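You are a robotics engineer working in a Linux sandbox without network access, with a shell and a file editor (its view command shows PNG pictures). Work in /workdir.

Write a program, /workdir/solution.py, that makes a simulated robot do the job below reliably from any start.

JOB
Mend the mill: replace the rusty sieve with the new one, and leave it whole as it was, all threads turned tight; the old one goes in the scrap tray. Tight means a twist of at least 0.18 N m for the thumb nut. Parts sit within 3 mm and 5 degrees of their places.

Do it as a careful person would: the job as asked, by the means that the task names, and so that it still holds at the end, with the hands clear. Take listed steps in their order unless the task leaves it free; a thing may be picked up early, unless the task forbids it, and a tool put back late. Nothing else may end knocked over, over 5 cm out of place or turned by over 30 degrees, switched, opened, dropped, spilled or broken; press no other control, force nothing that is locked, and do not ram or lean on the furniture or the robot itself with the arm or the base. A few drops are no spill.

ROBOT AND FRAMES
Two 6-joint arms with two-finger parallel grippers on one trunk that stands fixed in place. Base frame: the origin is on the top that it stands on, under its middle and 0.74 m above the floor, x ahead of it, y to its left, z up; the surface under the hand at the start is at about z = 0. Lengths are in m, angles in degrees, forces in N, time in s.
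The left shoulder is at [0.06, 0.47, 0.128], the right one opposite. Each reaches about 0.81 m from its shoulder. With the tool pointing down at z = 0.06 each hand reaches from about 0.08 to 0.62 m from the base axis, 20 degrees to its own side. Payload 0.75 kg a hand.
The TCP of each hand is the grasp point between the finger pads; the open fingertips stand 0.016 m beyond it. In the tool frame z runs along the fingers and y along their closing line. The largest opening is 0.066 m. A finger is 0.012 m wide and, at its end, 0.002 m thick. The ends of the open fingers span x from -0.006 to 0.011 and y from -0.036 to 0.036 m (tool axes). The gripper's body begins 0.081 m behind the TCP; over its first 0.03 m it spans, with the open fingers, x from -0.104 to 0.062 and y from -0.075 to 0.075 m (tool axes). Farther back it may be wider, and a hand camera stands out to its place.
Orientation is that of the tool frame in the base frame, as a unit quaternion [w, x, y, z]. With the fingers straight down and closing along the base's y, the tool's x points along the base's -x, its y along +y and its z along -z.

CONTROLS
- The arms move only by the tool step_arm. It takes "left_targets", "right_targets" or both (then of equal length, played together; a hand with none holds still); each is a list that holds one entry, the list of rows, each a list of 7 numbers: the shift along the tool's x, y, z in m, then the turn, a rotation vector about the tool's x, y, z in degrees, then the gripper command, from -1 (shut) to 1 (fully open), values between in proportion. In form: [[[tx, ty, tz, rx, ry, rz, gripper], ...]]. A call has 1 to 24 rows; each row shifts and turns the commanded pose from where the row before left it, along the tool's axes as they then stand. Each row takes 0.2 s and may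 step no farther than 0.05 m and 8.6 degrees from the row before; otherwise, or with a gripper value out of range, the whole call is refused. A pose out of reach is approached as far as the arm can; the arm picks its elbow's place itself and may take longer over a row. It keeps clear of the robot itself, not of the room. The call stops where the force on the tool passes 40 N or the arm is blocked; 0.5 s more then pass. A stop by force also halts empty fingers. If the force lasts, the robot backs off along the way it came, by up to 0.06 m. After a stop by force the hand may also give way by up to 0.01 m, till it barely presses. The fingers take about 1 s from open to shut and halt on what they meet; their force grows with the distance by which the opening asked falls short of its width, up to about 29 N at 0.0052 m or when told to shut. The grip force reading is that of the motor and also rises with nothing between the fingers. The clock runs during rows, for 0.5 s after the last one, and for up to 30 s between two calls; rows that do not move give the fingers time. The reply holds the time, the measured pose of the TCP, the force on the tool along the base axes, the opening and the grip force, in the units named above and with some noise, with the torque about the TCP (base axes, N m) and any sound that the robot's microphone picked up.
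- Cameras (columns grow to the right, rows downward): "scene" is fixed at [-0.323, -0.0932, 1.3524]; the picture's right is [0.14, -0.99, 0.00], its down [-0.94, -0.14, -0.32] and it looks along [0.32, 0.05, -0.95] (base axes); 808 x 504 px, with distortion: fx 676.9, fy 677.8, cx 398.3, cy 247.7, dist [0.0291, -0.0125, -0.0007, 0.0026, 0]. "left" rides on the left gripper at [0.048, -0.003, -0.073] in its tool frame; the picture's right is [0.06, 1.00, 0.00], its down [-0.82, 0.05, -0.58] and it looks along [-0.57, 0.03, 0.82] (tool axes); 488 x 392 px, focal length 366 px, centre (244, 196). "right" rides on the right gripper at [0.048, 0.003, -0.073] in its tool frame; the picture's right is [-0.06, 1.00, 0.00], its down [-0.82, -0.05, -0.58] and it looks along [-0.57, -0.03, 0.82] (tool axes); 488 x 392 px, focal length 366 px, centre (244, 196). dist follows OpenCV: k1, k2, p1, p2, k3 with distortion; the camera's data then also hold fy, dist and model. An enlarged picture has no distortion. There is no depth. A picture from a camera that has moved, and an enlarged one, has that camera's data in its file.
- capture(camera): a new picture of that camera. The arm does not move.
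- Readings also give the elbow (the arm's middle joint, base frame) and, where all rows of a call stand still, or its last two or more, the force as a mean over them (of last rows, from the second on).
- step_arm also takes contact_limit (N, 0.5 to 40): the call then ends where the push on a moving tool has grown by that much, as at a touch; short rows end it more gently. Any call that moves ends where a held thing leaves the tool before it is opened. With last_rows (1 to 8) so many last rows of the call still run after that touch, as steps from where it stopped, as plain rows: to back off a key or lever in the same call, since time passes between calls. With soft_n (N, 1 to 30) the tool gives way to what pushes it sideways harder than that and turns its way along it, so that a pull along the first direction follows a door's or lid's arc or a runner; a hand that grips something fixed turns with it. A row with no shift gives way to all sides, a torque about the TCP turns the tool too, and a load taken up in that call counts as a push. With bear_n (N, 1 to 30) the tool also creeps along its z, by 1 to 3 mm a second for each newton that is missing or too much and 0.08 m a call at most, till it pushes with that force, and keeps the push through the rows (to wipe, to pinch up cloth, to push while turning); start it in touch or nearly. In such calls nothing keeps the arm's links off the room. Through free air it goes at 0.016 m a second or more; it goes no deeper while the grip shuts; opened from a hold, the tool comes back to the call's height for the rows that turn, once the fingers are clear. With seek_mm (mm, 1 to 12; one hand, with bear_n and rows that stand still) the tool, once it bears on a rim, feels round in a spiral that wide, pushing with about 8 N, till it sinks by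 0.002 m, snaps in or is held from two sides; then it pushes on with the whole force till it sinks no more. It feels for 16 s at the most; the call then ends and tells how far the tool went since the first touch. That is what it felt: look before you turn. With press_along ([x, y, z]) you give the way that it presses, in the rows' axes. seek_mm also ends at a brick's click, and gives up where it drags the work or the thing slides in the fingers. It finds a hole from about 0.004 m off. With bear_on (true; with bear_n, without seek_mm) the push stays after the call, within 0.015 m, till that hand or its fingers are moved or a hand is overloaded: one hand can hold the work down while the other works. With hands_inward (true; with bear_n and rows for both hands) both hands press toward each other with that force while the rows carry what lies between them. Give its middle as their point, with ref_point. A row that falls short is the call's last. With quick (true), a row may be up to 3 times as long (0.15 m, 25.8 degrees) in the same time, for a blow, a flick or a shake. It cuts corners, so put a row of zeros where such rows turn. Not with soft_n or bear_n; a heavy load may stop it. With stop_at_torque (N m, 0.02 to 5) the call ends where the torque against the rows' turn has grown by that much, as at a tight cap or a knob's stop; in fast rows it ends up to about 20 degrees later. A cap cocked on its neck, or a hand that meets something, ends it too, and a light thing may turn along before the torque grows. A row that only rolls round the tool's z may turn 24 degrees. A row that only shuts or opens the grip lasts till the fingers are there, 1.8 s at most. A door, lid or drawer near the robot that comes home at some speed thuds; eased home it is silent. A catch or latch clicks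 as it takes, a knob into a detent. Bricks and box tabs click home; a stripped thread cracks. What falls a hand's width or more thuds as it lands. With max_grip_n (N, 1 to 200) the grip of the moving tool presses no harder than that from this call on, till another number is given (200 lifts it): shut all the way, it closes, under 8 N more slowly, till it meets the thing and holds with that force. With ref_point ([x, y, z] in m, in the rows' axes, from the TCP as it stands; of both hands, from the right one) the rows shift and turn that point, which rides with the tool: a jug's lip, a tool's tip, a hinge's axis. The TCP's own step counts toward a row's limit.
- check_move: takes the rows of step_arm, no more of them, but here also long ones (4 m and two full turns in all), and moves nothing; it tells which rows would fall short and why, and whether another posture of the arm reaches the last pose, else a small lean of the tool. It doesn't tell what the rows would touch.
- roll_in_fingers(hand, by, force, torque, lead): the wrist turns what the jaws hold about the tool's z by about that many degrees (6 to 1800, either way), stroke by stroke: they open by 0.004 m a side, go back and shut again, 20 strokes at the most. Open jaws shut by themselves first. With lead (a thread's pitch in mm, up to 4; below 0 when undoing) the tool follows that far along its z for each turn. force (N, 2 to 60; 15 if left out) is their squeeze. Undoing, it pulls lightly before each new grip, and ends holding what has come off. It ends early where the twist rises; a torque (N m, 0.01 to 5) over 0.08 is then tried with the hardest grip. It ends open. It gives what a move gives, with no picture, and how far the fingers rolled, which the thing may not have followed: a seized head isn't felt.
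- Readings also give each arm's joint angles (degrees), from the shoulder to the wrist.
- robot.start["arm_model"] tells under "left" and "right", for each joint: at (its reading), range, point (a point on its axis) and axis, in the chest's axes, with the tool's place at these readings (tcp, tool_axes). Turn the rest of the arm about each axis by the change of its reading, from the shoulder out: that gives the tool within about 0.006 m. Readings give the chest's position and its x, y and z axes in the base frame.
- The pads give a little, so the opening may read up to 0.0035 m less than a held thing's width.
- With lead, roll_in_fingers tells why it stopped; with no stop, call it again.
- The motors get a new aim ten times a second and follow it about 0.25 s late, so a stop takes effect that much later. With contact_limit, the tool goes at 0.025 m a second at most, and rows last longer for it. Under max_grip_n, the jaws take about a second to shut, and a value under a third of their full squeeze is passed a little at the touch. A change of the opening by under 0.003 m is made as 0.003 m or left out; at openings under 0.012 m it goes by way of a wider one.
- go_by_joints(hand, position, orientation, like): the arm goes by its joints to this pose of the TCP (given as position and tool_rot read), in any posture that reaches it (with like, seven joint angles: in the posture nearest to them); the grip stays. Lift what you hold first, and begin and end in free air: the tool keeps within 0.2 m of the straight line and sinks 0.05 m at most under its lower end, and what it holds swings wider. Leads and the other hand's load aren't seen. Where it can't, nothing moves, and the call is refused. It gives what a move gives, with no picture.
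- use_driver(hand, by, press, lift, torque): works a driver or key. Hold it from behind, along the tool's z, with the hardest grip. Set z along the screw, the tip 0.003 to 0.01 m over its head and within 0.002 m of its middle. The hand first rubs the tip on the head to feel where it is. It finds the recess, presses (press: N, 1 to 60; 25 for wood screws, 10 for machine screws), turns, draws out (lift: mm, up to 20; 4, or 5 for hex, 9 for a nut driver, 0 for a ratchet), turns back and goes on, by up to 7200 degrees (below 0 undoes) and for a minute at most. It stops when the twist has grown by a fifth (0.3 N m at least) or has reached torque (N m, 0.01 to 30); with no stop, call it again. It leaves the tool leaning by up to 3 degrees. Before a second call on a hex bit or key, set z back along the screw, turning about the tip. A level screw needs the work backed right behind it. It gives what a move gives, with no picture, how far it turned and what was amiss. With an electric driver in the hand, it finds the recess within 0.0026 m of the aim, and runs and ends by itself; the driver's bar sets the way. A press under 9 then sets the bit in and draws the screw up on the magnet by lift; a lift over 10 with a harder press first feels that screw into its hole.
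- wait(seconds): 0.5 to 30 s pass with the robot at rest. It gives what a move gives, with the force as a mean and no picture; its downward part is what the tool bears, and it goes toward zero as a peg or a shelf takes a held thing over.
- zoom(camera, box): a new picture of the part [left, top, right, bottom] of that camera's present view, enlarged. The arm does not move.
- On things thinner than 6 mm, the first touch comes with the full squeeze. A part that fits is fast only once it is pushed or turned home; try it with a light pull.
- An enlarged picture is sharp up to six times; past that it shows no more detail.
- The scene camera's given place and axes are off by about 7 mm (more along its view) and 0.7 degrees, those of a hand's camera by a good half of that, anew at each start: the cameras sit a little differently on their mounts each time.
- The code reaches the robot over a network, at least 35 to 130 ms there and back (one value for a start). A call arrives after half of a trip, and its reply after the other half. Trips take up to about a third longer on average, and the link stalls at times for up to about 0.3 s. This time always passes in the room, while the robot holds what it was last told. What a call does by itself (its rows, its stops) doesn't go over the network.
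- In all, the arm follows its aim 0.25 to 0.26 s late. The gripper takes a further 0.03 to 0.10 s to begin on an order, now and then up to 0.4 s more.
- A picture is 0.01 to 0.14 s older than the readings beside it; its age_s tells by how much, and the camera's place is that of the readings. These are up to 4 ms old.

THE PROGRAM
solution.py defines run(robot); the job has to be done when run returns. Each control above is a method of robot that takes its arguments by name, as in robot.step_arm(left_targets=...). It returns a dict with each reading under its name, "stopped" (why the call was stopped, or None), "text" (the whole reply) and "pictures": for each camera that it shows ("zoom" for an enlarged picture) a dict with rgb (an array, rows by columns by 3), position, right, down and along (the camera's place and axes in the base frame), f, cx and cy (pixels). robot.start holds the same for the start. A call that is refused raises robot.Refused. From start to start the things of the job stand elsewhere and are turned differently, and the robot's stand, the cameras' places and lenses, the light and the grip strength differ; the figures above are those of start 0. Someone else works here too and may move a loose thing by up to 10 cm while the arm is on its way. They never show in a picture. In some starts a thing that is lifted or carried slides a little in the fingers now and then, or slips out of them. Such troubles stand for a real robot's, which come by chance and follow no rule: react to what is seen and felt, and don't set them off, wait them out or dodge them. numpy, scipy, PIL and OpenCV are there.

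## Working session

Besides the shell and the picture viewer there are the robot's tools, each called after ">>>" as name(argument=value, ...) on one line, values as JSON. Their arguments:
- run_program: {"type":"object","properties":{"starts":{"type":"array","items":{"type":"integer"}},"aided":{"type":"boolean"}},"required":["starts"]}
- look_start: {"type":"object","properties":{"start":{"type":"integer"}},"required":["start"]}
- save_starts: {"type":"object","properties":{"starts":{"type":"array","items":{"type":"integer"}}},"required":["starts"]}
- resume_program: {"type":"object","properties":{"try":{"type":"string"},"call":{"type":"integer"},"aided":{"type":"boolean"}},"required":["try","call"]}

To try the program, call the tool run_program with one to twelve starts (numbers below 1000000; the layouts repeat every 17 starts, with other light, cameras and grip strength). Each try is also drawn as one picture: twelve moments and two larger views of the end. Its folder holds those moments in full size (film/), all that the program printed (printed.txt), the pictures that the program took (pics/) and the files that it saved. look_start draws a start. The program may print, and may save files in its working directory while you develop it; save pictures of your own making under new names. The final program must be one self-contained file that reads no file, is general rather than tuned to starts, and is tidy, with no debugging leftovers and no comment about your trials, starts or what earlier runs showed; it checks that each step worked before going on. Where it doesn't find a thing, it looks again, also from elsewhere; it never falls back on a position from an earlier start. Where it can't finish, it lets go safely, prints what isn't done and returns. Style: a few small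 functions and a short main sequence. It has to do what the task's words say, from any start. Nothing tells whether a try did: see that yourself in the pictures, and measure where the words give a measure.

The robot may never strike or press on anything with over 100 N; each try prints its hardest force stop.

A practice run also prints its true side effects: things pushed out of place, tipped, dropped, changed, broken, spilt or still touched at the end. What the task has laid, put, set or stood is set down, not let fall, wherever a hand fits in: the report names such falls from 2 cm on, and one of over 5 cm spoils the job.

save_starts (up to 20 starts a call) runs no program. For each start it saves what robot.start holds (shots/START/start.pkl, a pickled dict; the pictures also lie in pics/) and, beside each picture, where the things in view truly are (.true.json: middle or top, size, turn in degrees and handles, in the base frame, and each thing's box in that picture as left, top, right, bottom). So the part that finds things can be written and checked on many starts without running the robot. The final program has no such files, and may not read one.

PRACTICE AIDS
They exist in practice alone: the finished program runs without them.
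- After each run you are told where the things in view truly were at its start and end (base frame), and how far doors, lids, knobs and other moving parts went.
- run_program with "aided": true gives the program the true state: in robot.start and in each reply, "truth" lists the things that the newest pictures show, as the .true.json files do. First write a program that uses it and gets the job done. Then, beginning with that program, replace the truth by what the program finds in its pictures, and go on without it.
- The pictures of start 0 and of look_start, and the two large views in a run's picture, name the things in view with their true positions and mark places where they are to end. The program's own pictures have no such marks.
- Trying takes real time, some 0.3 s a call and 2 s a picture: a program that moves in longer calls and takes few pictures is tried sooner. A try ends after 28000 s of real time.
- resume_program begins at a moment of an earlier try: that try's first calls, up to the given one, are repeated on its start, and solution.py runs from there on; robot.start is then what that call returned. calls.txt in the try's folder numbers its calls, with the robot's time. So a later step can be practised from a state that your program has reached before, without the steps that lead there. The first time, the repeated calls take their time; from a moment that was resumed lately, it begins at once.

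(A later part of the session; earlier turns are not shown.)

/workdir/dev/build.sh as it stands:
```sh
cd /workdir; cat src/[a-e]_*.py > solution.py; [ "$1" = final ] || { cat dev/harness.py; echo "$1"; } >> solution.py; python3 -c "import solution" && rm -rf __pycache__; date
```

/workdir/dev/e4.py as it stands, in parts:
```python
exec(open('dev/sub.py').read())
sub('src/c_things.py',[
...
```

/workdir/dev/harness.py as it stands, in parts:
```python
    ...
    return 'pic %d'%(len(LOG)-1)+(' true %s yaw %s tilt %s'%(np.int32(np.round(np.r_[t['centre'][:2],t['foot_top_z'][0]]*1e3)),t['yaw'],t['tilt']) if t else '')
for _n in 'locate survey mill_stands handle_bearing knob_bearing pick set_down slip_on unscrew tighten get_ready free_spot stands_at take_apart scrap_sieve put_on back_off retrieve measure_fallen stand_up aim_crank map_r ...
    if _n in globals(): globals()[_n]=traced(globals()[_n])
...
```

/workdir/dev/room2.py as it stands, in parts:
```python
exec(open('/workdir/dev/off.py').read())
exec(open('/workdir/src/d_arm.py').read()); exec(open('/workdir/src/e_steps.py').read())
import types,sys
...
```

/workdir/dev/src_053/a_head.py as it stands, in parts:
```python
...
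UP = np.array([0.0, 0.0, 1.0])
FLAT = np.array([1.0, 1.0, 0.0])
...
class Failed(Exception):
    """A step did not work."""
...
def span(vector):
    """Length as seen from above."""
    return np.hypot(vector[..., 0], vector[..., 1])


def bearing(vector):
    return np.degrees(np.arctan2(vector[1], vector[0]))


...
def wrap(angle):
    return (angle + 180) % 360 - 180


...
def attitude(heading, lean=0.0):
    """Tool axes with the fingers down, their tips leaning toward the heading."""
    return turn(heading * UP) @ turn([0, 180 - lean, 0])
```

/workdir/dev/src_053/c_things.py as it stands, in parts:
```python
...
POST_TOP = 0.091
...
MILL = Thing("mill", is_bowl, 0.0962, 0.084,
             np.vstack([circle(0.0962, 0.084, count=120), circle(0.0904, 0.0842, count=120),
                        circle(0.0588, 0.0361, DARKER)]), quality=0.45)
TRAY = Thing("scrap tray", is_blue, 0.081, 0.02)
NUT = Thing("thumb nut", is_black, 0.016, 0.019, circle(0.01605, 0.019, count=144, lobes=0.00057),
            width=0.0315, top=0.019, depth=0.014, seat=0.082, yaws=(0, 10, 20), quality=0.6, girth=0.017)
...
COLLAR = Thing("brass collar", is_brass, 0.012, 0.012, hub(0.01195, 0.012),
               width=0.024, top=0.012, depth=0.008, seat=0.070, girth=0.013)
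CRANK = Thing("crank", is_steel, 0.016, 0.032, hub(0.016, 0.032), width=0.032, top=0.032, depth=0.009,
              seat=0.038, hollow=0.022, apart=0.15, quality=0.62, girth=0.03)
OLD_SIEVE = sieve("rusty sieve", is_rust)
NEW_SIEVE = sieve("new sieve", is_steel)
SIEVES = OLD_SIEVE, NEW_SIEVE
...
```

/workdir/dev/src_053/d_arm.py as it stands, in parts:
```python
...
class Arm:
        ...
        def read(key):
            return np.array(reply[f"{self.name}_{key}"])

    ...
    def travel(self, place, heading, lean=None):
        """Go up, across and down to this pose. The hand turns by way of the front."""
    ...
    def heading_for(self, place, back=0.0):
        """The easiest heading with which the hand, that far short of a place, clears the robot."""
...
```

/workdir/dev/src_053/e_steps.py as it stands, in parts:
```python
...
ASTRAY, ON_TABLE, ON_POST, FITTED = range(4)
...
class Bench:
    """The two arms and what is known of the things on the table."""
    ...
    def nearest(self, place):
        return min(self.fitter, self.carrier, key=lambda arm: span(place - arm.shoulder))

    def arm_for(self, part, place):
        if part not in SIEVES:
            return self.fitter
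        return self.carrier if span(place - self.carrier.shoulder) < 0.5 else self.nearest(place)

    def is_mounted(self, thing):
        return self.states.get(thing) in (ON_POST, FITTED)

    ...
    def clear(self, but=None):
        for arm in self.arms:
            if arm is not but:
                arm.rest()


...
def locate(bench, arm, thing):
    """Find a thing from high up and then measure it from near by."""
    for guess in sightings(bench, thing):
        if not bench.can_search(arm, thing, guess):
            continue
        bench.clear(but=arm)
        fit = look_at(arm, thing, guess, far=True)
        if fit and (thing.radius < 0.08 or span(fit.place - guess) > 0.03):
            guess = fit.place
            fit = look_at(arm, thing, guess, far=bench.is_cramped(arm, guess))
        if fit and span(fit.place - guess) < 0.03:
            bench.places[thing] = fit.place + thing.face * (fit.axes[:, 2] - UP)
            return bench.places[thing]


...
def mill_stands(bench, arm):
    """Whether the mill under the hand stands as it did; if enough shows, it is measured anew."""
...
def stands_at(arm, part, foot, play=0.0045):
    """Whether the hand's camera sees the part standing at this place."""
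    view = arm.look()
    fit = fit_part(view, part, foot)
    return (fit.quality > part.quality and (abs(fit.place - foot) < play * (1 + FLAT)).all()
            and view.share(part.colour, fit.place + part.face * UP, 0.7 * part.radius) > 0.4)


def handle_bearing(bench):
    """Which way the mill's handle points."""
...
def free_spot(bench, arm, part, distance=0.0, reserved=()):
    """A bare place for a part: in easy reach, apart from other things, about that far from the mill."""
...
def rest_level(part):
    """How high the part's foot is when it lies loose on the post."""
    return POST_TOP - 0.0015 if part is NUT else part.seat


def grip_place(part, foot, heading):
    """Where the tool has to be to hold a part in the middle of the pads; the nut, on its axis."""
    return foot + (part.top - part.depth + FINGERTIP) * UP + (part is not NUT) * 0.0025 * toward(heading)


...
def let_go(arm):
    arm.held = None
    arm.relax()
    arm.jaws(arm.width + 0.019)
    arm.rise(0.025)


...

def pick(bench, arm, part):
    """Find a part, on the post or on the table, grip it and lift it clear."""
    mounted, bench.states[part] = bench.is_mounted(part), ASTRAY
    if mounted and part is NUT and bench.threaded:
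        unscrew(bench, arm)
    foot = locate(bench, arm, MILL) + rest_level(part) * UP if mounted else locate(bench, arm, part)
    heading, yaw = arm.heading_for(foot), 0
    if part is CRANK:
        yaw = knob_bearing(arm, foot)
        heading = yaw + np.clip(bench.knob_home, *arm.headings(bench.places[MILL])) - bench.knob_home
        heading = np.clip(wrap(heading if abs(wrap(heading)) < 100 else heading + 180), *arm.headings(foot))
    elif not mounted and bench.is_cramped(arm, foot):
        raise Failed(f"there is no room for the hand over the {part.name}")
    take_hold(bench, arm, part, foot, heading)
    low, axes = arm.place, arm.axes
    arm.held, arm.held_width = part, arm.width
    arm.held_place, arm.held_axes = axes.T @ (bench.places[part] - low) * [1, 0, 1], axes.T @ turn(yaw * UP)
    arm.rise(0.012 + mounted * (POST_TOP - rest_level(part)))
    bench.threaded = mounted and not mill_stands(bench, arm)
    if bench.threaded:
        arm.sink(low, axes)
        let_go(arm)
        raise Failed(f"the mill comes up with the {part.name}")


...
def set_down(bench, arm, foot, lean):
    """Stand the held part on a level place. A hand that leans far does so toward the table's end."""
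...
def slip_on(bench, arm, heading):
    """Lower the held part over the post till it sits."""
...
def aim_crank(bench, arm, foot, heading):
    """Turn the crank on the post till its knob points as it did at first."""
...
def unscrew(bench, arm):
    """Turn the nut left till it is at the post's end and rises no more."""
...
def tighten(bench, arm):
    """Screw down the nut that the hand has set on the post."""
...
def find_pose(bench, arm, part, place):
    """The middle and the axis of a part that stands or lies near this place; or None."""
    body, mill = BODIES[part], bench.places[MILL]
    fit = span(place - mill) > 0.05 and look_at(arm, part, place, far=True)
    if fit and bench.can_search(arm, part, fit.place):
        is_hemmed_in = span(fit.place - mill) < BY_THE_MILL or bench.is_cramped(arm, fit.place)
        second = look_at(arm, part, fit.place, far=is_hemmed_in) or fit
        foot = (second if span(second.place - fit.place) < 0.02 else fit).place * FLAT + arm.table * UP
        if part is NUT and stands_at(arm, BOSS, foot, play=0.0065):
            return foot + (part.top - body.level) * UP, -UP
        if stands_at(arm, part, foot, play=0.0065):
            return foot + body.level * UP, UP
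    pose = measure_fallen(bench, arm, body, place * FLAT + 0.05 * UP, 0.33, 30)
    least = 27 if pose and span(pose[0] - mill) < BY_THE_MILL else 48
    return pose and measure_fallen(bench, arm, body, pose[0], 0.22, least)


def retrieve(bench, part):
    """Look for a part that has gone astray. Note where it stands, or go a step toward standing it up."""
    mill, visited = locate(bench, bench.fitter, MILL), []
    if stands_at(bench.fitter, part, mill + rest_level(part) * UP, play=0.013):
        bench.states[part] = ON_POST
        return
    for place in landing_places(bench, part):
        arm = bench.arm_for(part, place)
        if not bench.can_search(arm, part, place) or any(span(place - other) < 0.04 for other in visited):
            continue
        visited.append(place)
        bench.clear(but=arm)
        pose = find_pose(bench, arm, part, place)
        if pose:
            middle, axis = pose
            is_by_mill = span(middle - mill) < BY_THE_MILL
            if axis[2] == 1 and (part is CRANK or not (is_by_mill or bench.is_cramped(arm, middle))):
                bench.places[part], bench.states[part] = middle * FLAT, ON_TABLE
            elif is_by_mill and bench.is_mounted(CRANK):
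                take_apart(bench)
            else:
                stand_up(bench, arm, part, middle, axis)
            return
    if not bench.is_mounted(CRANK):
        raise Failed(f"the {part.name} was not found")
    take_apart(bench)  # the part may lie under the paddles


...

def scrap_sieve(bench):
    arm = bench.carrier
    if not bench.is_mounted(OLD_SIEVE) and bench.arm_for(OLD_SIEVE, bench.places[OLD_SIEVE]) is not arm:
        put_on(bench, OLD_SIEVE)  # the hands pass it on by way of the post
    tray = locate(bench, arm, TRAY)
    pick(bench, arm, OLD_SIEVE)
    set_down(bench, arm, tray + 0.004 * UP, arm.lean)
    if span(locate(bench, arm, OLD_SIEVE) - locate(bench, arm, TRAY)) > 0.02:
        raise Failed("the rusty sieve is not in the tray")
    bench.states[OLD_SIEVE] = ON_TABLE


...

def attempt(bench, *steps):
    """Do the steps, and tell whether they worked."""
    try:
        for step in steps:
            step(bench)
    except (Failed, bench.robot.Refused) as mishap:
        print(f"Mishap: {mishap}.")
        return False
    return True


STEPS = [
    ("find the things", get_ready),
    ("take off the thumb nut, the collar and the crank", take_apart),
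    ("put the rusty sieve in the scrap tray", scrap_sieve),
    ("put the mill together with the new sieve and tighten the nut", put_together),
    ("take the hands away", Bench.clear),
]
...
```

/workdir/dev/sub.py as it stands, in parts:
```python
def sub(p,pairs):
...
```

View /workdir/dev/m.png

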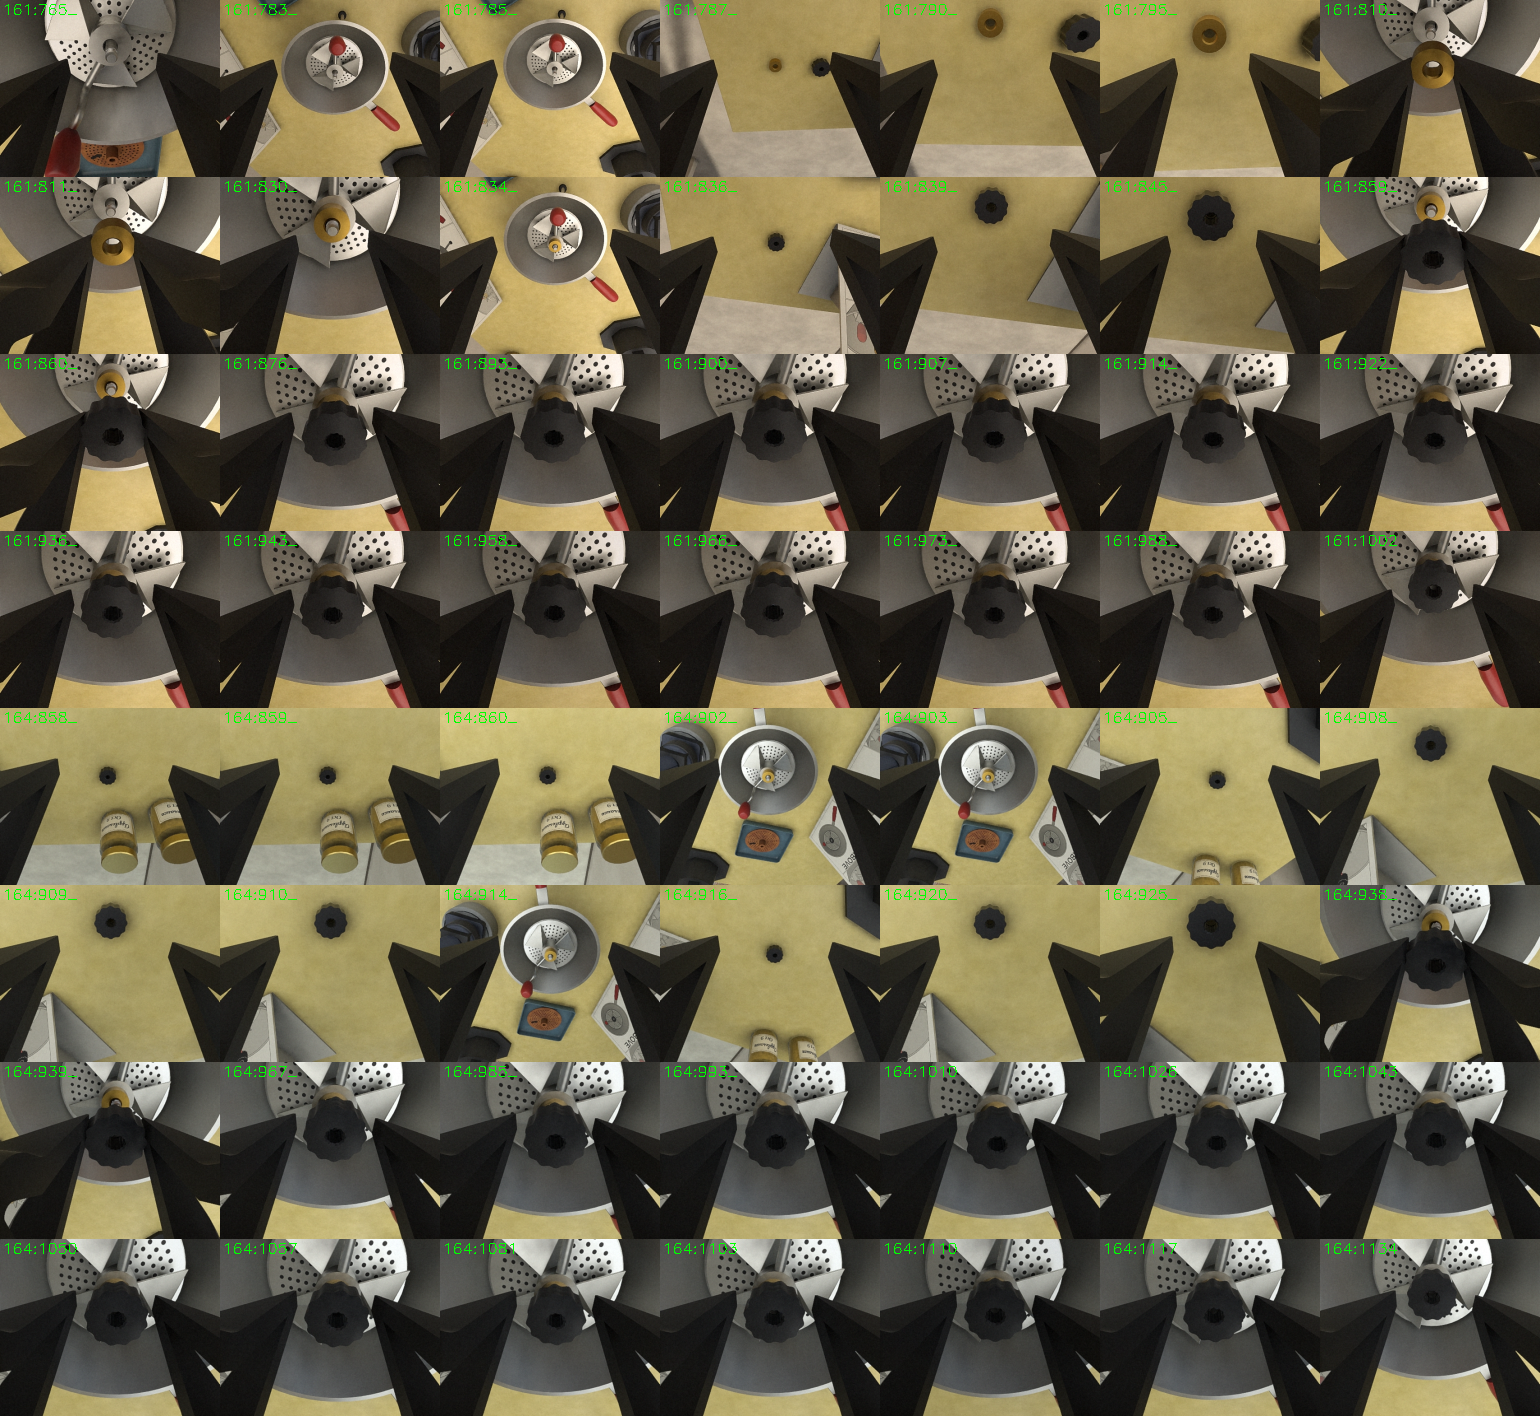

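View /workdir/runs/054_start164/film.png

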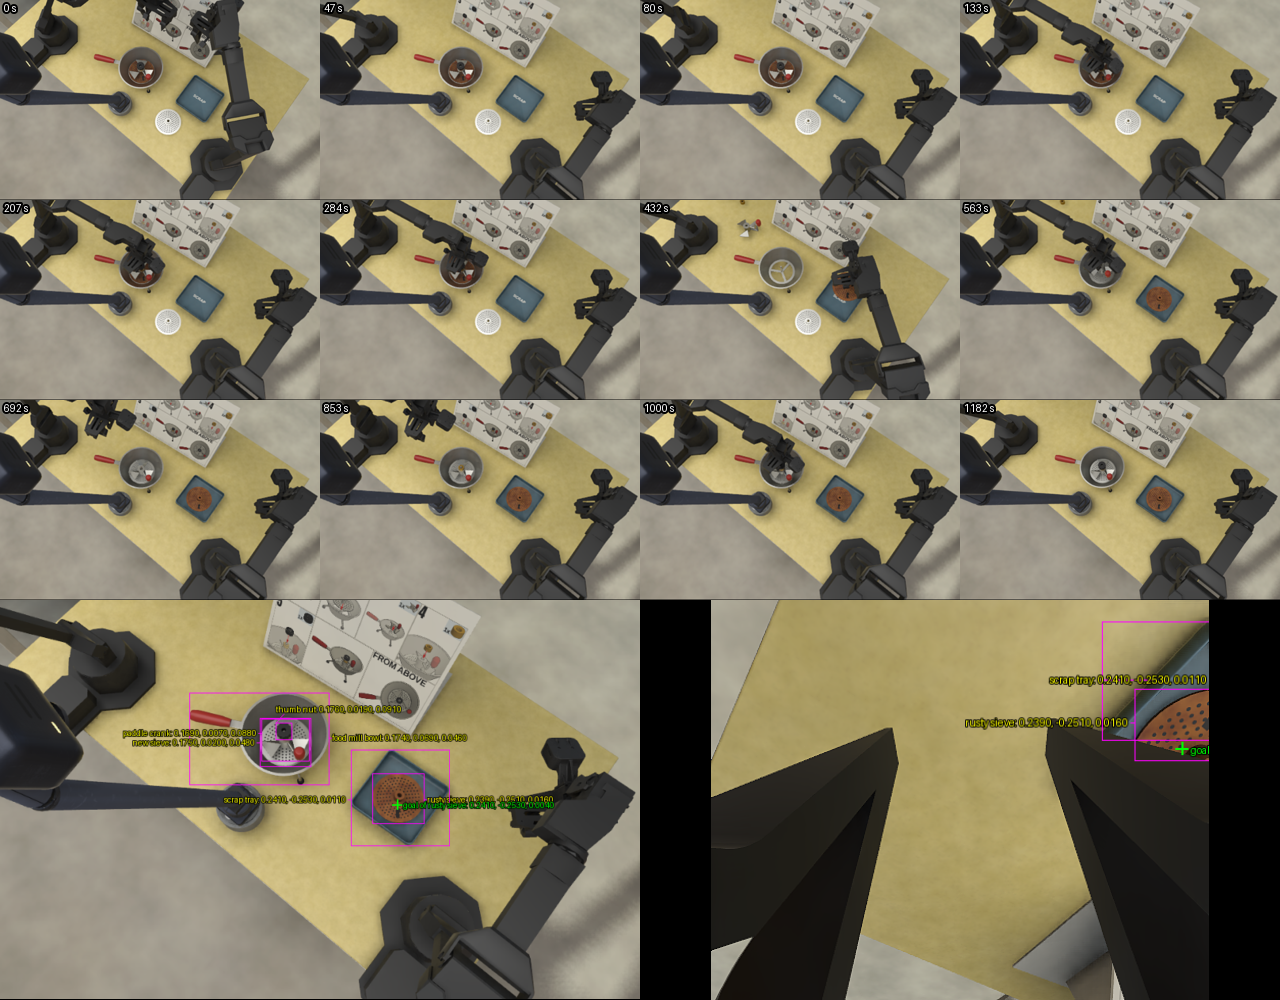

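>>> run_program(starts=[1003,2007,3011,4015,5019,6023,7027,8031,9035,10039,11043,12047], aided=false)

```text
start 1003: the program ran to its end; ended at 839 s after 742 calls; force stops 0; side effects: none; picture: runs/055_start1003/film.png
truly, at the start (base frame, m): food mill bowl middle [0.192, 0.122, 0.046], turned -80.0 degrees; new sieve middle [0.018, -0.193, 0.012], turned -113.0 degrees; paddle crank middle [0.198, 0.06, 0.088], turned -100.0 degrees; brass collar middle [0.202, 0.073, 0.076], turned -80.0 degrees; thumb nut middle [0.202, 0.073, 0.091], turned -80.0 degrees; rusty sieve middle [0.202, 0.073, 0.048], turned -80.0 degrees; scrap top [0.203, -0.269, 0.004], turned -87.0 degrees; food mill leaflet middle [0.493, 0.033, 0.133], turned -88.0 degrees; scrap tray middle [0.203, -0.269, 0.011], turned -87.0 degrees; canning jar middle [0.54, 0.47, 0.059], turned -76.0 degrees
truly, at the end (base frame, m): food mill bowl middle [0.193, 0.118, 0.046], turned -79.0 degrees; new sieve middle [0.203, 0.07, 0.048], turned -86.0 degrees; paddle crank middle [0.199, 0.057, 0.088], turned -101.0 degrees; brass collar middle [0.203, 0.07, 0.076], turned -91.0 degrees; thumb nut middle [0.203, 0.07, 0.091], turned 46.0 degrees; rusty sieve middle [0.2, -0.269, 0.016], turned -100.0 degrees; scrap top [0.203, -0.269, 0.004], turned -87.0 degrees; canning jar middle [0.54, 0.47, 0.059], turned -76.0 degrees; scrap tray middle [0.203, -0.269, 0.011], turned -87.0 degrees
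The mill is mended.

start 2007: the program ran to its end; ended at 917 s after 792 calls; force stops 0; side effects: none; picture: runs/055_start2007/film.png
truly, at the start (base frame, m): food mill bowl middle [0.2, -0.124, 0.046], turned 99.0 degrees; new sieve middle [0.277, 0.17, 0.012], turned 75.0 degrees; paddle crank middle [0.197, -0.062, 0.088], turned 79.0 degrees; thumb nut middle [0.192, -0.076, 0.091], turned 99.0 degrees; rusty sieve middle [0.192, -0.076, 0.048], turned 99.0 degrees; scrap top [0.043, 0.176, 0.004], turned 86.0 degrees; scrap tray middle [0.043, 0.176, 0.011], turned 86.0 degrees
truly, at the end (base frame, m): food mill bowl middle [0.199, -0.118, 0.046], turned 99.0 degrees; new sieve middle [0.191, -0.069, 0.048], turned 44.0 degrees; paddle crank middle [0.196, -0.056, 0.088], turned 79.0 degrees; brass collar middle [0.191, -0.069, 0.076], turned 90.0 degrees; thumb nut middle [0.191, -0.07, 0.091], turned -2.0 degrees; rusty sieve middle [0.039, 0.175, 0.016], turned 121.0 degrees; scrap top [0.043, 0.176, 0.004], turned 85.0 degrees; scrap tray middle [0.043, 0.176, 0.011], turned 85.0 degrees
The mill is mended.

start 3011: the program ran to its end; ended at 924 s after 856 calls; force stops 0; side effects: none; picture: runs/055_start3011/film.png
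truly, at the start (base frame, m): food mill bowl middle [0.207, 0.104, 0.046], turned -104.0 degrees; new sieve middle [0.045, -0.201, 0.012], turned -122.0 degrees; paddle crank middle [0.186, 0.045, 0.088], turned -124.0 degrees; thumb nut middle [0.195, 0.056, 0.091], turned -104.0 degrees; rusty sieve middle [0.195, 0.056, 0.048], turned -104.0 degrees; scrap top [0.242, -0.245, 0.004], turned -73.0 degrees; food mill leaflet middle [0.464, 0.045, 0.133], turned -93.0 degrees; scrap tray middle [0.242, -0.245, 0.011], turned -73.0 degrees
truly, at the end (base frame, m): food mill bowl middle [0.211, 0.099, 0.046], turned -103.0 degrees; new sieve middle [0.2, 0.051, 0.048], turned -114.0 degrees; paddle crank middle [0.192, 0.04, 0.088], turned -121.0 degrees; brass collar middle [0.2, 0.051, 0.076], turned -101.0 degrees; thumb nut middle [0.201, 0.051, 0.091], turned 122.0 degrees; rusty sieve middle [0.243, -0.246, 0.016], turned -127.0 degrees; scrap top [0.243, -0.245, 0.004], turned -73.0 degrees; canning jar middle [0.54, 0.47, 0.059], turned -76.0 degrees; scrap tray middle [0.243, -0.245, 0.011], turned -73.0 degrees
The mill is mended.

start 4015: the program ran to its end; ended at 1009 s after 877 calls; force stops 0; side effects: none; picture: runs/055_start4015/film.png
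truly, at the start (base frame, m): food mill bowl middle [0.192, 0.084, 0.046], turned -93.0 degrees; new sieve middle [0.009, -0.202, 0.012], turned -96.0 degrees; paddle crank middle [0.184, 0.023, 0.088], turned -113.0 degrees; thumb nut middle [0.191, 0.035, 0.091], turned -93.0 degrees; rusty sieve middle [0.191, 0.035, 0.048], turned -93.0 degrees; scrap top [0.209, -0.186, 0.004], turned -79.0 degrees; food mill leaflet middle [0.469, 0.018, 0.133], turned -100.0 degrees; scrap tray middle [0.209, -0.186, 0.011], turned -79.0 degrees
truly, at the end (base frame, m): food mill bowl middle [0.195, 0.075, 0.046], turned -91.0 degrees; new sieve middle [0.196, 0.026, 0.048], turned -83.0 degrees; paddle crank middle [0.189, 0.013, 0.088], turned -111.0 degrees; brass collar middle [0.196, 0.025, 0.076], turned -97.0 degrees; thumb nut middle [0.196, 0.026, 0.091], turned 168.0 degrees; rusty sieve middle [0.213, -0.184, 0.016], turned -99.0 degrees; scrap top [0.209, -0.186, 0.004], turned -79.0 degrees; scrap tray middle [0.209, -0.186, 0.011], turned -79.0 degrees
Mishap: the brass collar slipped from the fingers.
Mishap: the thumb nut has shifted in the fingers.
The mill is mended.

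start 5019: the program ran to its end; ended at 853 s after 786 calls; force stops 0; side effects: none; picture: runs/055_start5019/film.png
truly, at the start (base frame, m): food mill bowl middle [0.21, 0.118, 0.046], turned -88.0 degrees; new sieve middle [0.021, -0.238, 0.012], turned -76.0 degrees; paddle crank middle [0.207, 0.056, 0.088], turned -108.0 degrees; thumb nut middle [0.213, 0.069, 0.091], turned -88.0 degrees; rusty sieve middle [0.213, 0.069, 0.048], turned -88.0 degrees; scrap top [0.234, -0.237, 0.004], turned -54.0 degrees; food mill leaflet middle [0.494, -0.037, 0.133], turned -91.0 degrees; scrap tray middle [0.234, -0.237, 0.011], turned -54.0 degrees
truly, at the end (base frame, m): food mill bowl middle [0.214, 0.106, 0.046], turned -86.0 degrees; new sieve middle [0.219, 0.058, 0.048], turned -84.0 degrees; paddle crank middle [0.213, 0.044, 0.088], turned -107.0 degrees; brass collar middle [0.219, 0.057, 0.076], turned -95.0 degrees; thumb nut middle [0.219, 0.057, 0.091], turned 9.0 degrees; rusty sieve middle [0.235, -0.236, 0.016], turned -102.0 degrees; scrap top [0.234, -0.237, 0.004], turned -54.0 degrees; canning jar middle [0.51, 0.58, 0.059], turned -101.0 degrees; canning jar middle [0.54, 0.47, 0.059], turned -76.0 degrees; scrap tray middle [0.234, -0.237, 0.011], turned -54.0 degrees
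The mill is mended.

start 6023: the program ran to its end; ended at 891 s after 805 calls; force stops 0; side effects: none; picture: runs/055_start6023/film.png
truly, at the start (base frame, m): food mill bowl middle [0.19, 0.113, 0.046], turned -100.0 degrees; new sieve middle [0.034, -0.176, 0.012], turned -125.0 degrees; paddle crank middle [0.174, 0.053, 0.088], turned -120.0 degrees; brass collar middle [0.182, 0.064, 0.076], turned -100.0 degrees; thumb nut middle [0.182, 0.064, 0.091], turned -100.0 degrees; rusty sieve middle [0.182, 0.064, 0.048], turned -100.0 degrees; scrap top [0.241, -0.196, 0.004], turned -63.0 degrees; food mill leaflet middle [0.473, -0.012, 0.133], turned -89.0 degrees; scrap tray middle [0.241, -0.196, 0.011], turned -63.0 degrees; canning jar middle [0.54, 0.47, 0.059], turned -76.0 degrees
truly, at the end (base frame, m): food mill bowl middle [0.194, 0.103, 0.046], turned -99.0 degrees; new sieve middle [0.187, 0.054, 0.048], turned -99.0 degrees; paddle crank middle [0.179, 0.042, 0.088], turned -119.0 degrees; brass collar middle [0.187, 0.054, 0.076], turned -97.0 degrees; thumb nut middle [0.187, 0.054, 0.091], turned 128.0 degrees; rusty sieve middle [0.241, -0.195, 0.016], turned -118.0 degrees; scrap top [0.241, -0.196, 0.004], turned -63.0 degrees; canning jar middle [0.51, 0.58, 0.059], turned -101.0 degrees; canning jar middle [0.54, 0.47, 0.059], turned -76.0 degrees; scrap tray middle [0.241, -0.196, 0.011], turned -63.0 degrees
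The mill is mended.

start 7027: the program ran to its end; ended at 899 s after 829 calls; force stops 0; side effects: none; picture: runs/055_start7027/film.png
truly, at the start (base frame, m): food mill bowl middle [0.201, 0.096, 0.046], turned -111.0 degrees; new sieve middle [0.026, -0.171, 0.012], turned -88.0 degrees; paddle crank middle [0.174, 0.04, 0.088], turned -131.0 degrees; thumb nut middle [0.185, 0.049, 0.091], turned -111.0 degrees; rusty sieve middle [0.185, 0.049, 0.048], turned -111.0 degrees; scrap top [0.213, -0.194, 0.004], turned -97.0 degrees; food mill leaflet middle [0.478, 0.065, 0.133], turned -85.0 degrees; scrap tray middle [0.213, -0.194, 0.011], turned -97.0 degrees
truly, at the end (base frame, m): food mill bowl middle [0.201, 0.09, 0.046], turned -114.0 degrees; new sieve middle [0.181, 0.044, 0.048], turned -59.0 degrees; paddle crank middle [0.171, 0.036, 0.088], turned -132.0 degrees; brass collar middle [0.182, 0.045, 0.076], turned -101.0 degrees; thumb nut middle [0.182, 0.045, 0.091], turned -87.0 degrees; rusty sieve middle [0.214, -0.193, 0.016], turned -129.0 degrees; scrap top [0.213, -0.194, 0.004], turned -97.0 degrees; canning jar middle [0.54, 0.47, 0.059], turned -76.0 degrees; scrap tray middle [0.213, -0.194, 0.011], turned -97.0 degrees
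The mill is mended.

start 8031: the program ran to its end; ended at 912 s after 830 calls; force stops 0; side effects: none; picture: runs/055_start8031/film.png
truly, at the start (base frame, m): food mill bowl middle [0.19, 0.076, 0.046], turned -101.0 degrees; new sieve middle [0.02, -0.232, 0.012], turned -75.0 degrees; paddle crank middle [0.174, 0.016, 0.088], turned -121.0 degrees; brass collar middle [0.182, 0.027, 0.076], turned -101.0 degrees; thumb nut middle [0.182, 0.027, 0.091], turned -101.0 degrees; rusty sieve middle [0.182, 0.027, 0.048], turned -101.0 degrees; scrap top [0.207, -0.268, 0.004], turned -94.0 degrees; food mill leaflet middle [0.471, 0.03, 0.133], turned -83.0 degrees; scrap tray middle [0.207, -0.268, 0.011], turned -94.0 degrees
truly, at the end (base frame, m): food mill bowl middle [0.196, 0.064, 0.046], turned -102.0 degrees; new sieve middle [0.186, 0.015, 0.048], turned -25.0 degrees; paddle crank middle [0.177, 0.005, 0.088], turned -123.0 degrees; brass collar middle [0.187, 0.015, 0.076], turned -101.0 degrees; thumb nut middle [0.187, 0.016, 0.091], turned -43.0 degrees; rusty sieve middle [0.208, -0.268, 0.016], turned -119.0 degrees; scrap top [0.207, -0.268, 0.004], turned -94.0 degrees; scrap tray middle [0.207, -0.268, 0.011], turned -94.0 degrees
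Mishap: the new sieve is not where it was.
The mill is mended.

start 9035: the program ran to its end; ended at 911 s after 769 calls; force stops 0; side effects: none; picture: runs/055_start9035/film.png
truly, at the start (base frame, m): food mill bowl middle [0.189, 0.027, 0.046], turned -94.0 degrees; new sieve middle [0.028, -0.201, 0.012], turned -95.0 degrees; paddle crank middle [0.179, -0.034, 0.088], turned -114.0 degrees; brass collar middle [0.186, -0.022, 0.076], turned -94.0 degrees; thumb nut middle [0.186, -0.022, 0.091], turned -94.0 degrees; rusty sieve middle [0.186, -0.022, 0.048], turned -94.0 degrees; scrap top [0.217, -0.237, 0.004], turned -81.0 degrees; food mill leaflet middle [0.494, -0.067, 0.133], turned -95.0 degrees; scrap tray middle [0.217, -0.237, 0.011], turned -81.0 degrees
truly, at the end (base frame, m): food mill bowl middle [0.193, 0.03, 0.046], turned -87.0 degrees; new sieve middle [0.197, -0.018, 0.048], turned -83.0 degrees; paddle crank middle [0.19, -0.032, 0.088], turned -108.0 degrees; brass collar middle [0.197, -0.019, 0.076], turned -84.0 degrees; thumb nut middle [0.197, -0.019, 0.091], turned -47.0 degrees; rusty sieve middle [0.214, -0.236, 0.016], turned -104.0 degrees; scrap top [0.217, -0.237, 0.004], turned -81.0 degrees; canning jar middle [0.51, 0.58, 0.059], turned -101.0 degrees; canning jar middle [0.54, 0.47, 0.059], turned -76.0 degrees; scrap tray middle [0.217, -0.237, 0.011], turned -81.0 degrees
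The mill is mended.

start 10039: the program ran to its end; ended at 888 s after 776 calls; force stops 0; side effects: none; picture: runs/055_start10039/film.png
truly, at the start (base frame, m): food mill bowl middle [0.18, 0.14, 0.046], turned -83.0 degrees; new sieve middle [0.012, -0.18, 0.012], turned -96.0 degrees; paddle crank middle [0.182, 0.078, 0.088], turned -103.0 degrees; thumb nut middle [0.187, 0.091, 0.091], turned -83.0 degrees; rusty sieve middle [0.187, 0.091, 0.048], turned -83.0 degrees; scrap top [0.219, -0.243, 0.004], turned -113.0 degrees; food mill leaflet middle [0.468, 0.115, 0.133], turned -93.0 degrees; scrap tray middle [0.219, -0.243, 0.011], turned -113.0 degrees; canning jar middle [0.54, 0.47, 0.059], turned -76.0 degrees
truly, at the end (base frame, m): food mill bowl middle [0.183, 0.137, 0.046], turned -83.0 degrees; new sieve middle [0.191, 0.089, 0.048], turned -61.0 degrees; paddle crank middle [0.186, 0.075, 0.088], turned -103.0 degrees; brass collar middle [0.191, 0.088, 0.076], turned -91.0 degrees; thumb nut middle [0.191, 0.088, 0.091], turned 132.0 degrees; rusty sieve middle [0.217, -0.241, 0.016], turned -103.0 degrees; scrap top [0.219, -0.243, 0.004], turned -113.0 degrees; canning jar middle [0.54, 0.47, 0.059], turned -76.0 degrees; scrap tray middle [0.219, -0.243, 0.011], turned -113.0 degrees; food mill leaflet middle [0.468, 0.115, 0.133], turned -93.0 degrees
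The mill is mended.

start 11043: the program ran to its end; ended at 915 s after 802 calls; force stops 0; side effects: none; picture: runs/055_start11043/film.png
truly, at the start (base frame, m): food mill bowl middle [0.163, 0.092, 0.046], turned -92.0 degrees; new sieve middle [0.005, -0.152, 0.012], turned -91.0 degrees; paddle crank middle [0.156, 0.03, 0.088], turned -112.0 degrees; thumb nut middle [0.163, 0.042, 0.091], turned -92.0 degrees; rusty sieve middle [0.163, 0.042, 0.048], turned -92.0 degrees; scrap top [0.21, -0.209, 0.004], turned -83.0 degrees; food mill leaflet middle [0.448, -0.066, 0.133], turned -97.0 degrees; scrap tray middle [0.21, -0.209, 0.011], turned -83.0 degrees
truly, at the end (base frame, m): food mill bowl middle [0.164, 0.089, 0.046], turned -93.0 degrees; new sieve middle [0.163, 0.04, 0.048], turned -33.0 degrees; paddle crank middle [0.155, 0.027, 0.088], turned -113.0 degrees; brass collar middle [0.162, 0.039, 0.076], turned -103.0 degrees; thumb nut middle [0.163, 0.04, 0.091], turned -146.0 degrees; rusty sieve middle [0.212, -0.208, 0.016], turned -110.0 degrees; scrap top [0.21, -0.209, 0.004], turned -83.0 degrees; canning jar middle [0.51, 0.58, 0.059], turned -101.0 degrees; canning jar middle [0.54, 0.47, 0.059], turned -76.0 degrees; scrap tray middle [0.21, -0.209, 0.011], turned -83.0 degrees
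The mill is mended.

start 12047: the program ran to its end; ended at 2441 s after 2038 calls; force stops 0; side effects: none; picture: runs/055_start12047/film.png
truly, at the start (base frame, m): food mill bowl middle [0.17, 0.072, 0.046], turned -91.0 degrees; new sieve middle [0.073, -0.208, 0.012], turned -76.0 degrees; paddle crank middle [0.164, 0.01, 0.088], turned -111.0 degrees; thumb nut middle [0.171, 0.022, 0.091], turned -91.0 degrees; rusty sieve middle [0.171, 0.022, 0.048], turned -91.0 degrees; scrap top [0.241, -0.252, 0.004], turned -87.0 degrees; food mill leaflet middle [0.454, 0.032, 0.133], turned -85.0 degrees; scrap tray middle [0.241, -0.252, 0.011], turned -87.0 degrees
truly, at the end (base frame, m): food mill bowl middle [0.171, 0.064, 0.046], turned -88.0 degrees; new sieve middle [0.073, -0.208, 0.012], turned -76.0 degrees; paddle crank middle [0.198, -0.169, 0.013], turned -164.0 degrees; brass collar middle [0.337, 0.355, 0.006], turned -48.0 degrees; thumb nut middle [0.296, 0.43, 0.01], turned -169.0 degrees; rusty sieve middle [0.174, 0.015, 0.048], turned -88.0 degrees; scrap top [0.241, -0.253, 0.004], turned -87.0 degrees; scrap tray middle [0.241, -0.253, 0.011], turned -87.0 degrees; canning jar middle [0.54, 0.47, 0.059], turned -76.0 degrees
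Mishap: the crank slipped from the fingers.
Mishap: the crank slipped from the fingers.
Mishap: the crank was not found.
Mishap: the crank was not found.
Mishap: the crank was not found.
Mishap: the crank was not found.
Mishap: the crank was not found.
Mishap: the crank was not found.
Mishap: the crank was not found.
Mishap: the crank was not found.
Mishap: the crank was not found.
Mishap: the crank was not found.
Mishap: the crank was not found.
Not done: take off the thumb nut, the collar and the crank; put the rusty sieve in the scrap tray; put the mill together with the new sieve and tighten the nut; take the hands away.
```

```bash
cd /workdir; cat > dev/pics.py <<'E'
import glob,cv2,numpy as np,sys
run,lo,hi,cols,w=sys.argv[1],*map(int,sys.argv[2:6]); n=lambda f:int(f.split('/')[-1].split('_')[0])
fs=[f for f in sorted(glob.glob(f'runs/{run}/pics/*.png'),key=n) if lo<=n(f)<=hi]; ims=[]
for f in fs:
    im=cv2.resize(cv2.imread(f),(w,int(w*.8)),interpolation=cv2.INTER_AREA); cv2.putText(im,f.split('/')[-1][:-4],(2,14),0,.5,(0,255,0)); ims.append(im)
while len(ims)%cols: ims.append(0*ims[0])
cv2.imwrite('dev/m.png',np.vstack([np.hstack(ims[i:i+cols]) for i in range(0,len(ims),cols)])); print(len(fs))
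E
ls runs/055_start12047/pics/*.png | sed 's/.*\///;s/.png//' | sort -n | sed -n 45,125p | tr '\n' ' '; python3 dev/pics.py 055_start12047 390 560 8 195
```

```text
107_left 111_left 128_left 147_left 165_left 182_left 197_left 216_left 233_left 249_left 265_left 273_left 289_left 302_left 317_left 328_left 345_left 350_left 360_left 379_left 385_left 389_left 402_left 423_left 430_left 432_left 436_left 452_left 459_left 460_left 462_left 464_left 467_left 470_left 473_left 476_left 479_left 482_left 506_left 507_left 509_left 511_left 514_left 517_left 520_left 522_left 525_left 527_left 530_zoom 533_left 535_left 537_left 539_left 541_left 545_left 548_left 551_left 555_left 558_left 561_zoom 562_zoom 563_zoom 565_right 567_right 571_left 573_left 575_left 577_left 580_left 583_left 585_left 587_left 589_left 593_right 595_right 597_right 599_right 601_right 606_left 608_left 610_left 37
```

View /workdir/dev/m.png

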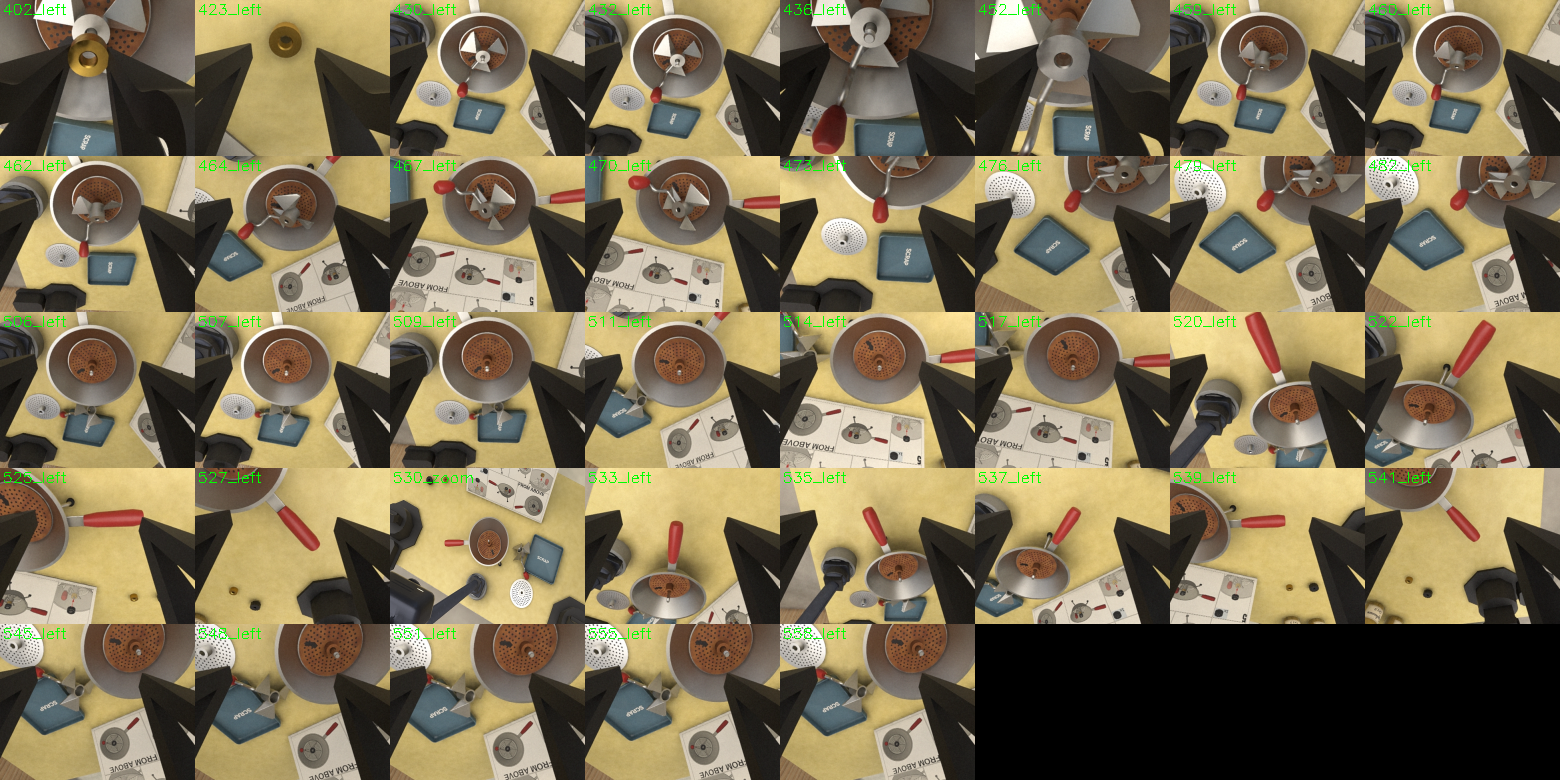

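```bash
cd /workdir; python3 - <<'E'
import glob,re
for f in sorted(glob.glob('runs/0[45]*/printed.txt')):
    L=open(f).read().split('\n')
    for i,l in enumerate(L):
        if '> stand_up' in l and 'crank' in l:
            out='ok'; prev=''
            for m in L[i+1:i+14]:
                if 'FAILED' in m: out='FAIL '+m.split('FAILED')[1][:22]+' after '+prev; break
                if '> retrieve' in m: break
                if 'NOTE' not in m and 'peek' not in m: prev=re.sub(r'^.*?[<>] ','',m)[:12]+'..'+m[-24:]
            print(f[5:-12],re.sub(r'\s+',' ',l.split('stand_up')[1].replace('crank','')),out)
E
```

```text
040_start11  left [141.8 -57. 128. ] [ -25.9 -200.6 979.3] ok
052_start135  left [260.1 -25.2 52.2] [ 180.8 -956.6 228.7] FAIL  the crank slipped fro after sink left [2..5,6 -0.2,-1.8,13.1|20,15
052_start135  left [260.7 -25.7 51.8] [ 127.1 -944.8 302. ] ok
052_start136  left [247.9 204.2 85.8] [ 36.5 0. 999.3] ok
052_start140  left [233.6 12.8 100.8] [-344.2 -390.1 854. ] FAIL  the crank slipped fro after sink left [2..|14,6 -0.3,0.2,-0.5|13,5
052_start140  left [233.5 11.4 108.5] [-262.2 -267.1 927.3] ok
052_start142  left [266.3 240.4 98.3] [ 827.1 509.8 -236.7] FAIL  the fingers missed th after sink left [2...2|5,6 -0.2,0.3,-0.3|6,6
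052_start142  left [280.4 251. 85.9] [-107.7 -19.1 994. ] ok
052_start142  left [222.6 348.6 87.2] [-46.6 42.7 998. ] ok
```

```bash
cd /workdir; cat > /tmp/e.py <<'E'
exec(open('dev/sub.py').read())
sub('src/e_steps.py',[
(('    def arm_for(self','    def is_mounted'),'''    def arm_for(self, part, place):
        usual = self.carrier if part in SIEVES else self.fitter
        return usual if span(place - usual.shoulder) < 0.51 else self.nearest(place)

'''),
('''def pick(bench, arm, part):''','''def crank_heading(bench, arm, foot, knob):
    """A heading that keeps the fingers off the crank's rod and lets the fitter turn the knob home."""
    if arm is not bench.fitter:
        headings = wrap(knob + np.array([0, 40, -40, 130, -130]))
        return headings[abs(headings - arm.heading_for(foot)).argmin()]
    heading = knob + np.clip(bench.knob_home, *arm.headings(bench.places[MILL])) - bench.knob_home
    return np.clip(wrap(heading if abs(wrap(heading)) < 100 else heading + 180), *arm.headings(foot))


def pick(bench, arm, part):'''),
(('        heading = yaw + np.clip(','    elif not mounted and'),'''        heading = crank_heading(bench, arm, foot, yaw)
'''),
('''        bench.clear(but=arm)
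        pose = find_pose(bench, arm, part, place)
''','''        pose = find_pose(bench, arm, part, place)
        if pose and bench.arm_for(part, pose[0]) is not arm:
            arm = bench.arm_for(part, pose[0])
            pose = find_pose(bench, arm, part, pose[0]) or pose
'''),
('''    fit = span(place - mill) > 0.05 and look_at''','''    bench.clear(but=arm)
    fit = span(place - mill) > 0.05 and look_at'''),
(('def scrap_sieve(bench):','def attempt('),'''def check_seat(bench, arm, part, level):
    """Make sure that a part is on the post with its foot that high, and tell where."""
    seat = bench.places[MILL] * FLAT + (arm.table + level) * UP
    if not stands_at(arm, part, seat):
        raise Failed(f"the {part.name} does not sit in its place")
    return seat


def put_on(bench, part):
    """Fetch a part with the arm that reaches it, and leave it on the post."""
    arm = bench.arm_for(part, bench.places[part])
    mill = locate(bench, arm, MILL)
    heading = arm.heading_for(mill)
    if part in SIEVES:
        arm.travel(grip_place(part, mill + (POST_TOP + 0.02) * UP, heading), heading)
        mill_stands(bench, arm)  # measured now, as the sieve will hide it
    pick(bench, arm, part)
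    slip_on(bench, arm, heading)
    let_go(arm)
    check_seat(bench, arm, part, rest_level(part))
    bench.states[part] = ON_POST


def pass_to(bench, arm, part):
    """Bring a part within this arm's reach; the hands pass it on by way of the post."""
    if not bench.is_mounted(part) and bench.arm_for(part, bench.places[part]) is not arm:
        put_on(bench, part)


def scrap_sieve(bench):
    arm = bench.carrier
    pass_to(bench, arm, OLD_SIEVE)
    tray = locate(bench, arm, TRAY)
    pick(bench, arm, OLD_SIEVE)
    set_down(bench, arm, tray + 0.004 * UP, arm.lean)
    if span(locate(bench, arm, OLD_SIEVE) - locate(bench, arm, TRAY)) > 0.02:
        raise Failed("the rusty sieve is not in the tray")
    bench.states[OLD_SIEVE] = ON_TABLE


def fit_crank(bench, crank):
    """Seat the crank with its knob pointing as it did at first."""
    arm = bench.fitter
    pass_to(bench, arm, crank)
    handle = handle_bearing(bench)
    bench.knob_home, bench.handle = wrap(bench.knob_home + handle - bench.handle), handle
    mill = locate(bench, arm, MILL)
    pick(bench, arm, crank)
    knob = bearing(attitude(0) @ arm.held_axes[:, 0])
    heading = np.clip(wrap(bench.knob_home - knob), *arm.headings(mill) + [-5, 5])
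    slip_on(bench, arm, heading)
    let_go(arm)
    aim_crank(bench, arm, check_seat(bench, arm, crank, crank.seat), heading)


def fit_nut(bench, nut):
    arm = bench.fitter
    pass_to(bench, arm, nut)
    mill = locate(bench, arm, MILL)
    pick(bench, arm, nut)
    slip_on(bench, arm, arm.headings(mill)[1])
    tighten(bench, arm)
    check_seat(bench, arm, nut, nut.seat)


def put_together(bench):
    for part, fit in ((NEW_SIEVE, put_on), (CRANK, fit_crank), (COLLAR, put_on), (NUT, fit_nut)):
        if bench.states[part] != FITTED:
            fit(bench, part)
            bench.states[part] = FITTED


'''),
(('    ("take the hands away", Bench.clear),',''),''']


def persist(bench, step):
    """Do a step, if need be again after clearing up a mishap; tell whether it worked."""
    return attempt(bench, step) or any(attempt(bench, recover, step) for _ in range(12))


def run(robot):
    bench, undone = Bench(robot), []
    for name, step in STEPS:
        if undone or not persist(bench, step):
            undone.append(name)
    if not any(attempt(bench, back_off) for _ in range(3)):
        undone.append("take the hands away")
    print(f"Not done: {'; '.join(undone)}." if undone else "The mill is mended.")
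''')])
sub('dev/harness.py',[('scrap_sieve put_on back_off','scrap_sieve put_on fit_crank fit_nut back_off')])
E
python3 /tmp/e.py; awk 'length>110' src/*.py; cat >> dev/harness.py <<'E'
EXILE=0
def exile(bench):
    """have the carrier take the parts to its own side, so that they have to be passed back"""
    for part in (NUT,COLLAR,CRANK):
        if not bench.is_mounted(part): continue
        if part is NUT and bench.threaded: unscrew(bench,bench.fitter)
        arm=bench.carrier; spot=free_spot(bench,arm,part,0.3 if part is CRANK else 0.55); pick(bench,arm,part); set_down(bench,arm,spot,arm.lean); bench.states[part]=ON_TABLE
_ta=STEPS[1][1]
def take_apart_or_exile(bench): (exile if EXILE and bench.carrier is not bench.fitter and span(bench.places[MILL]-[0.171,0.022,0])>0.011 else _ta)(bench)
STEPS[1]=STEPS[1][0],take_apart_or_exile
E
sh dev/build.sh "EXILE=1; MAXPICS=330"
```

```text
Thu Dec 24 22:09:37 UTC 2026
```

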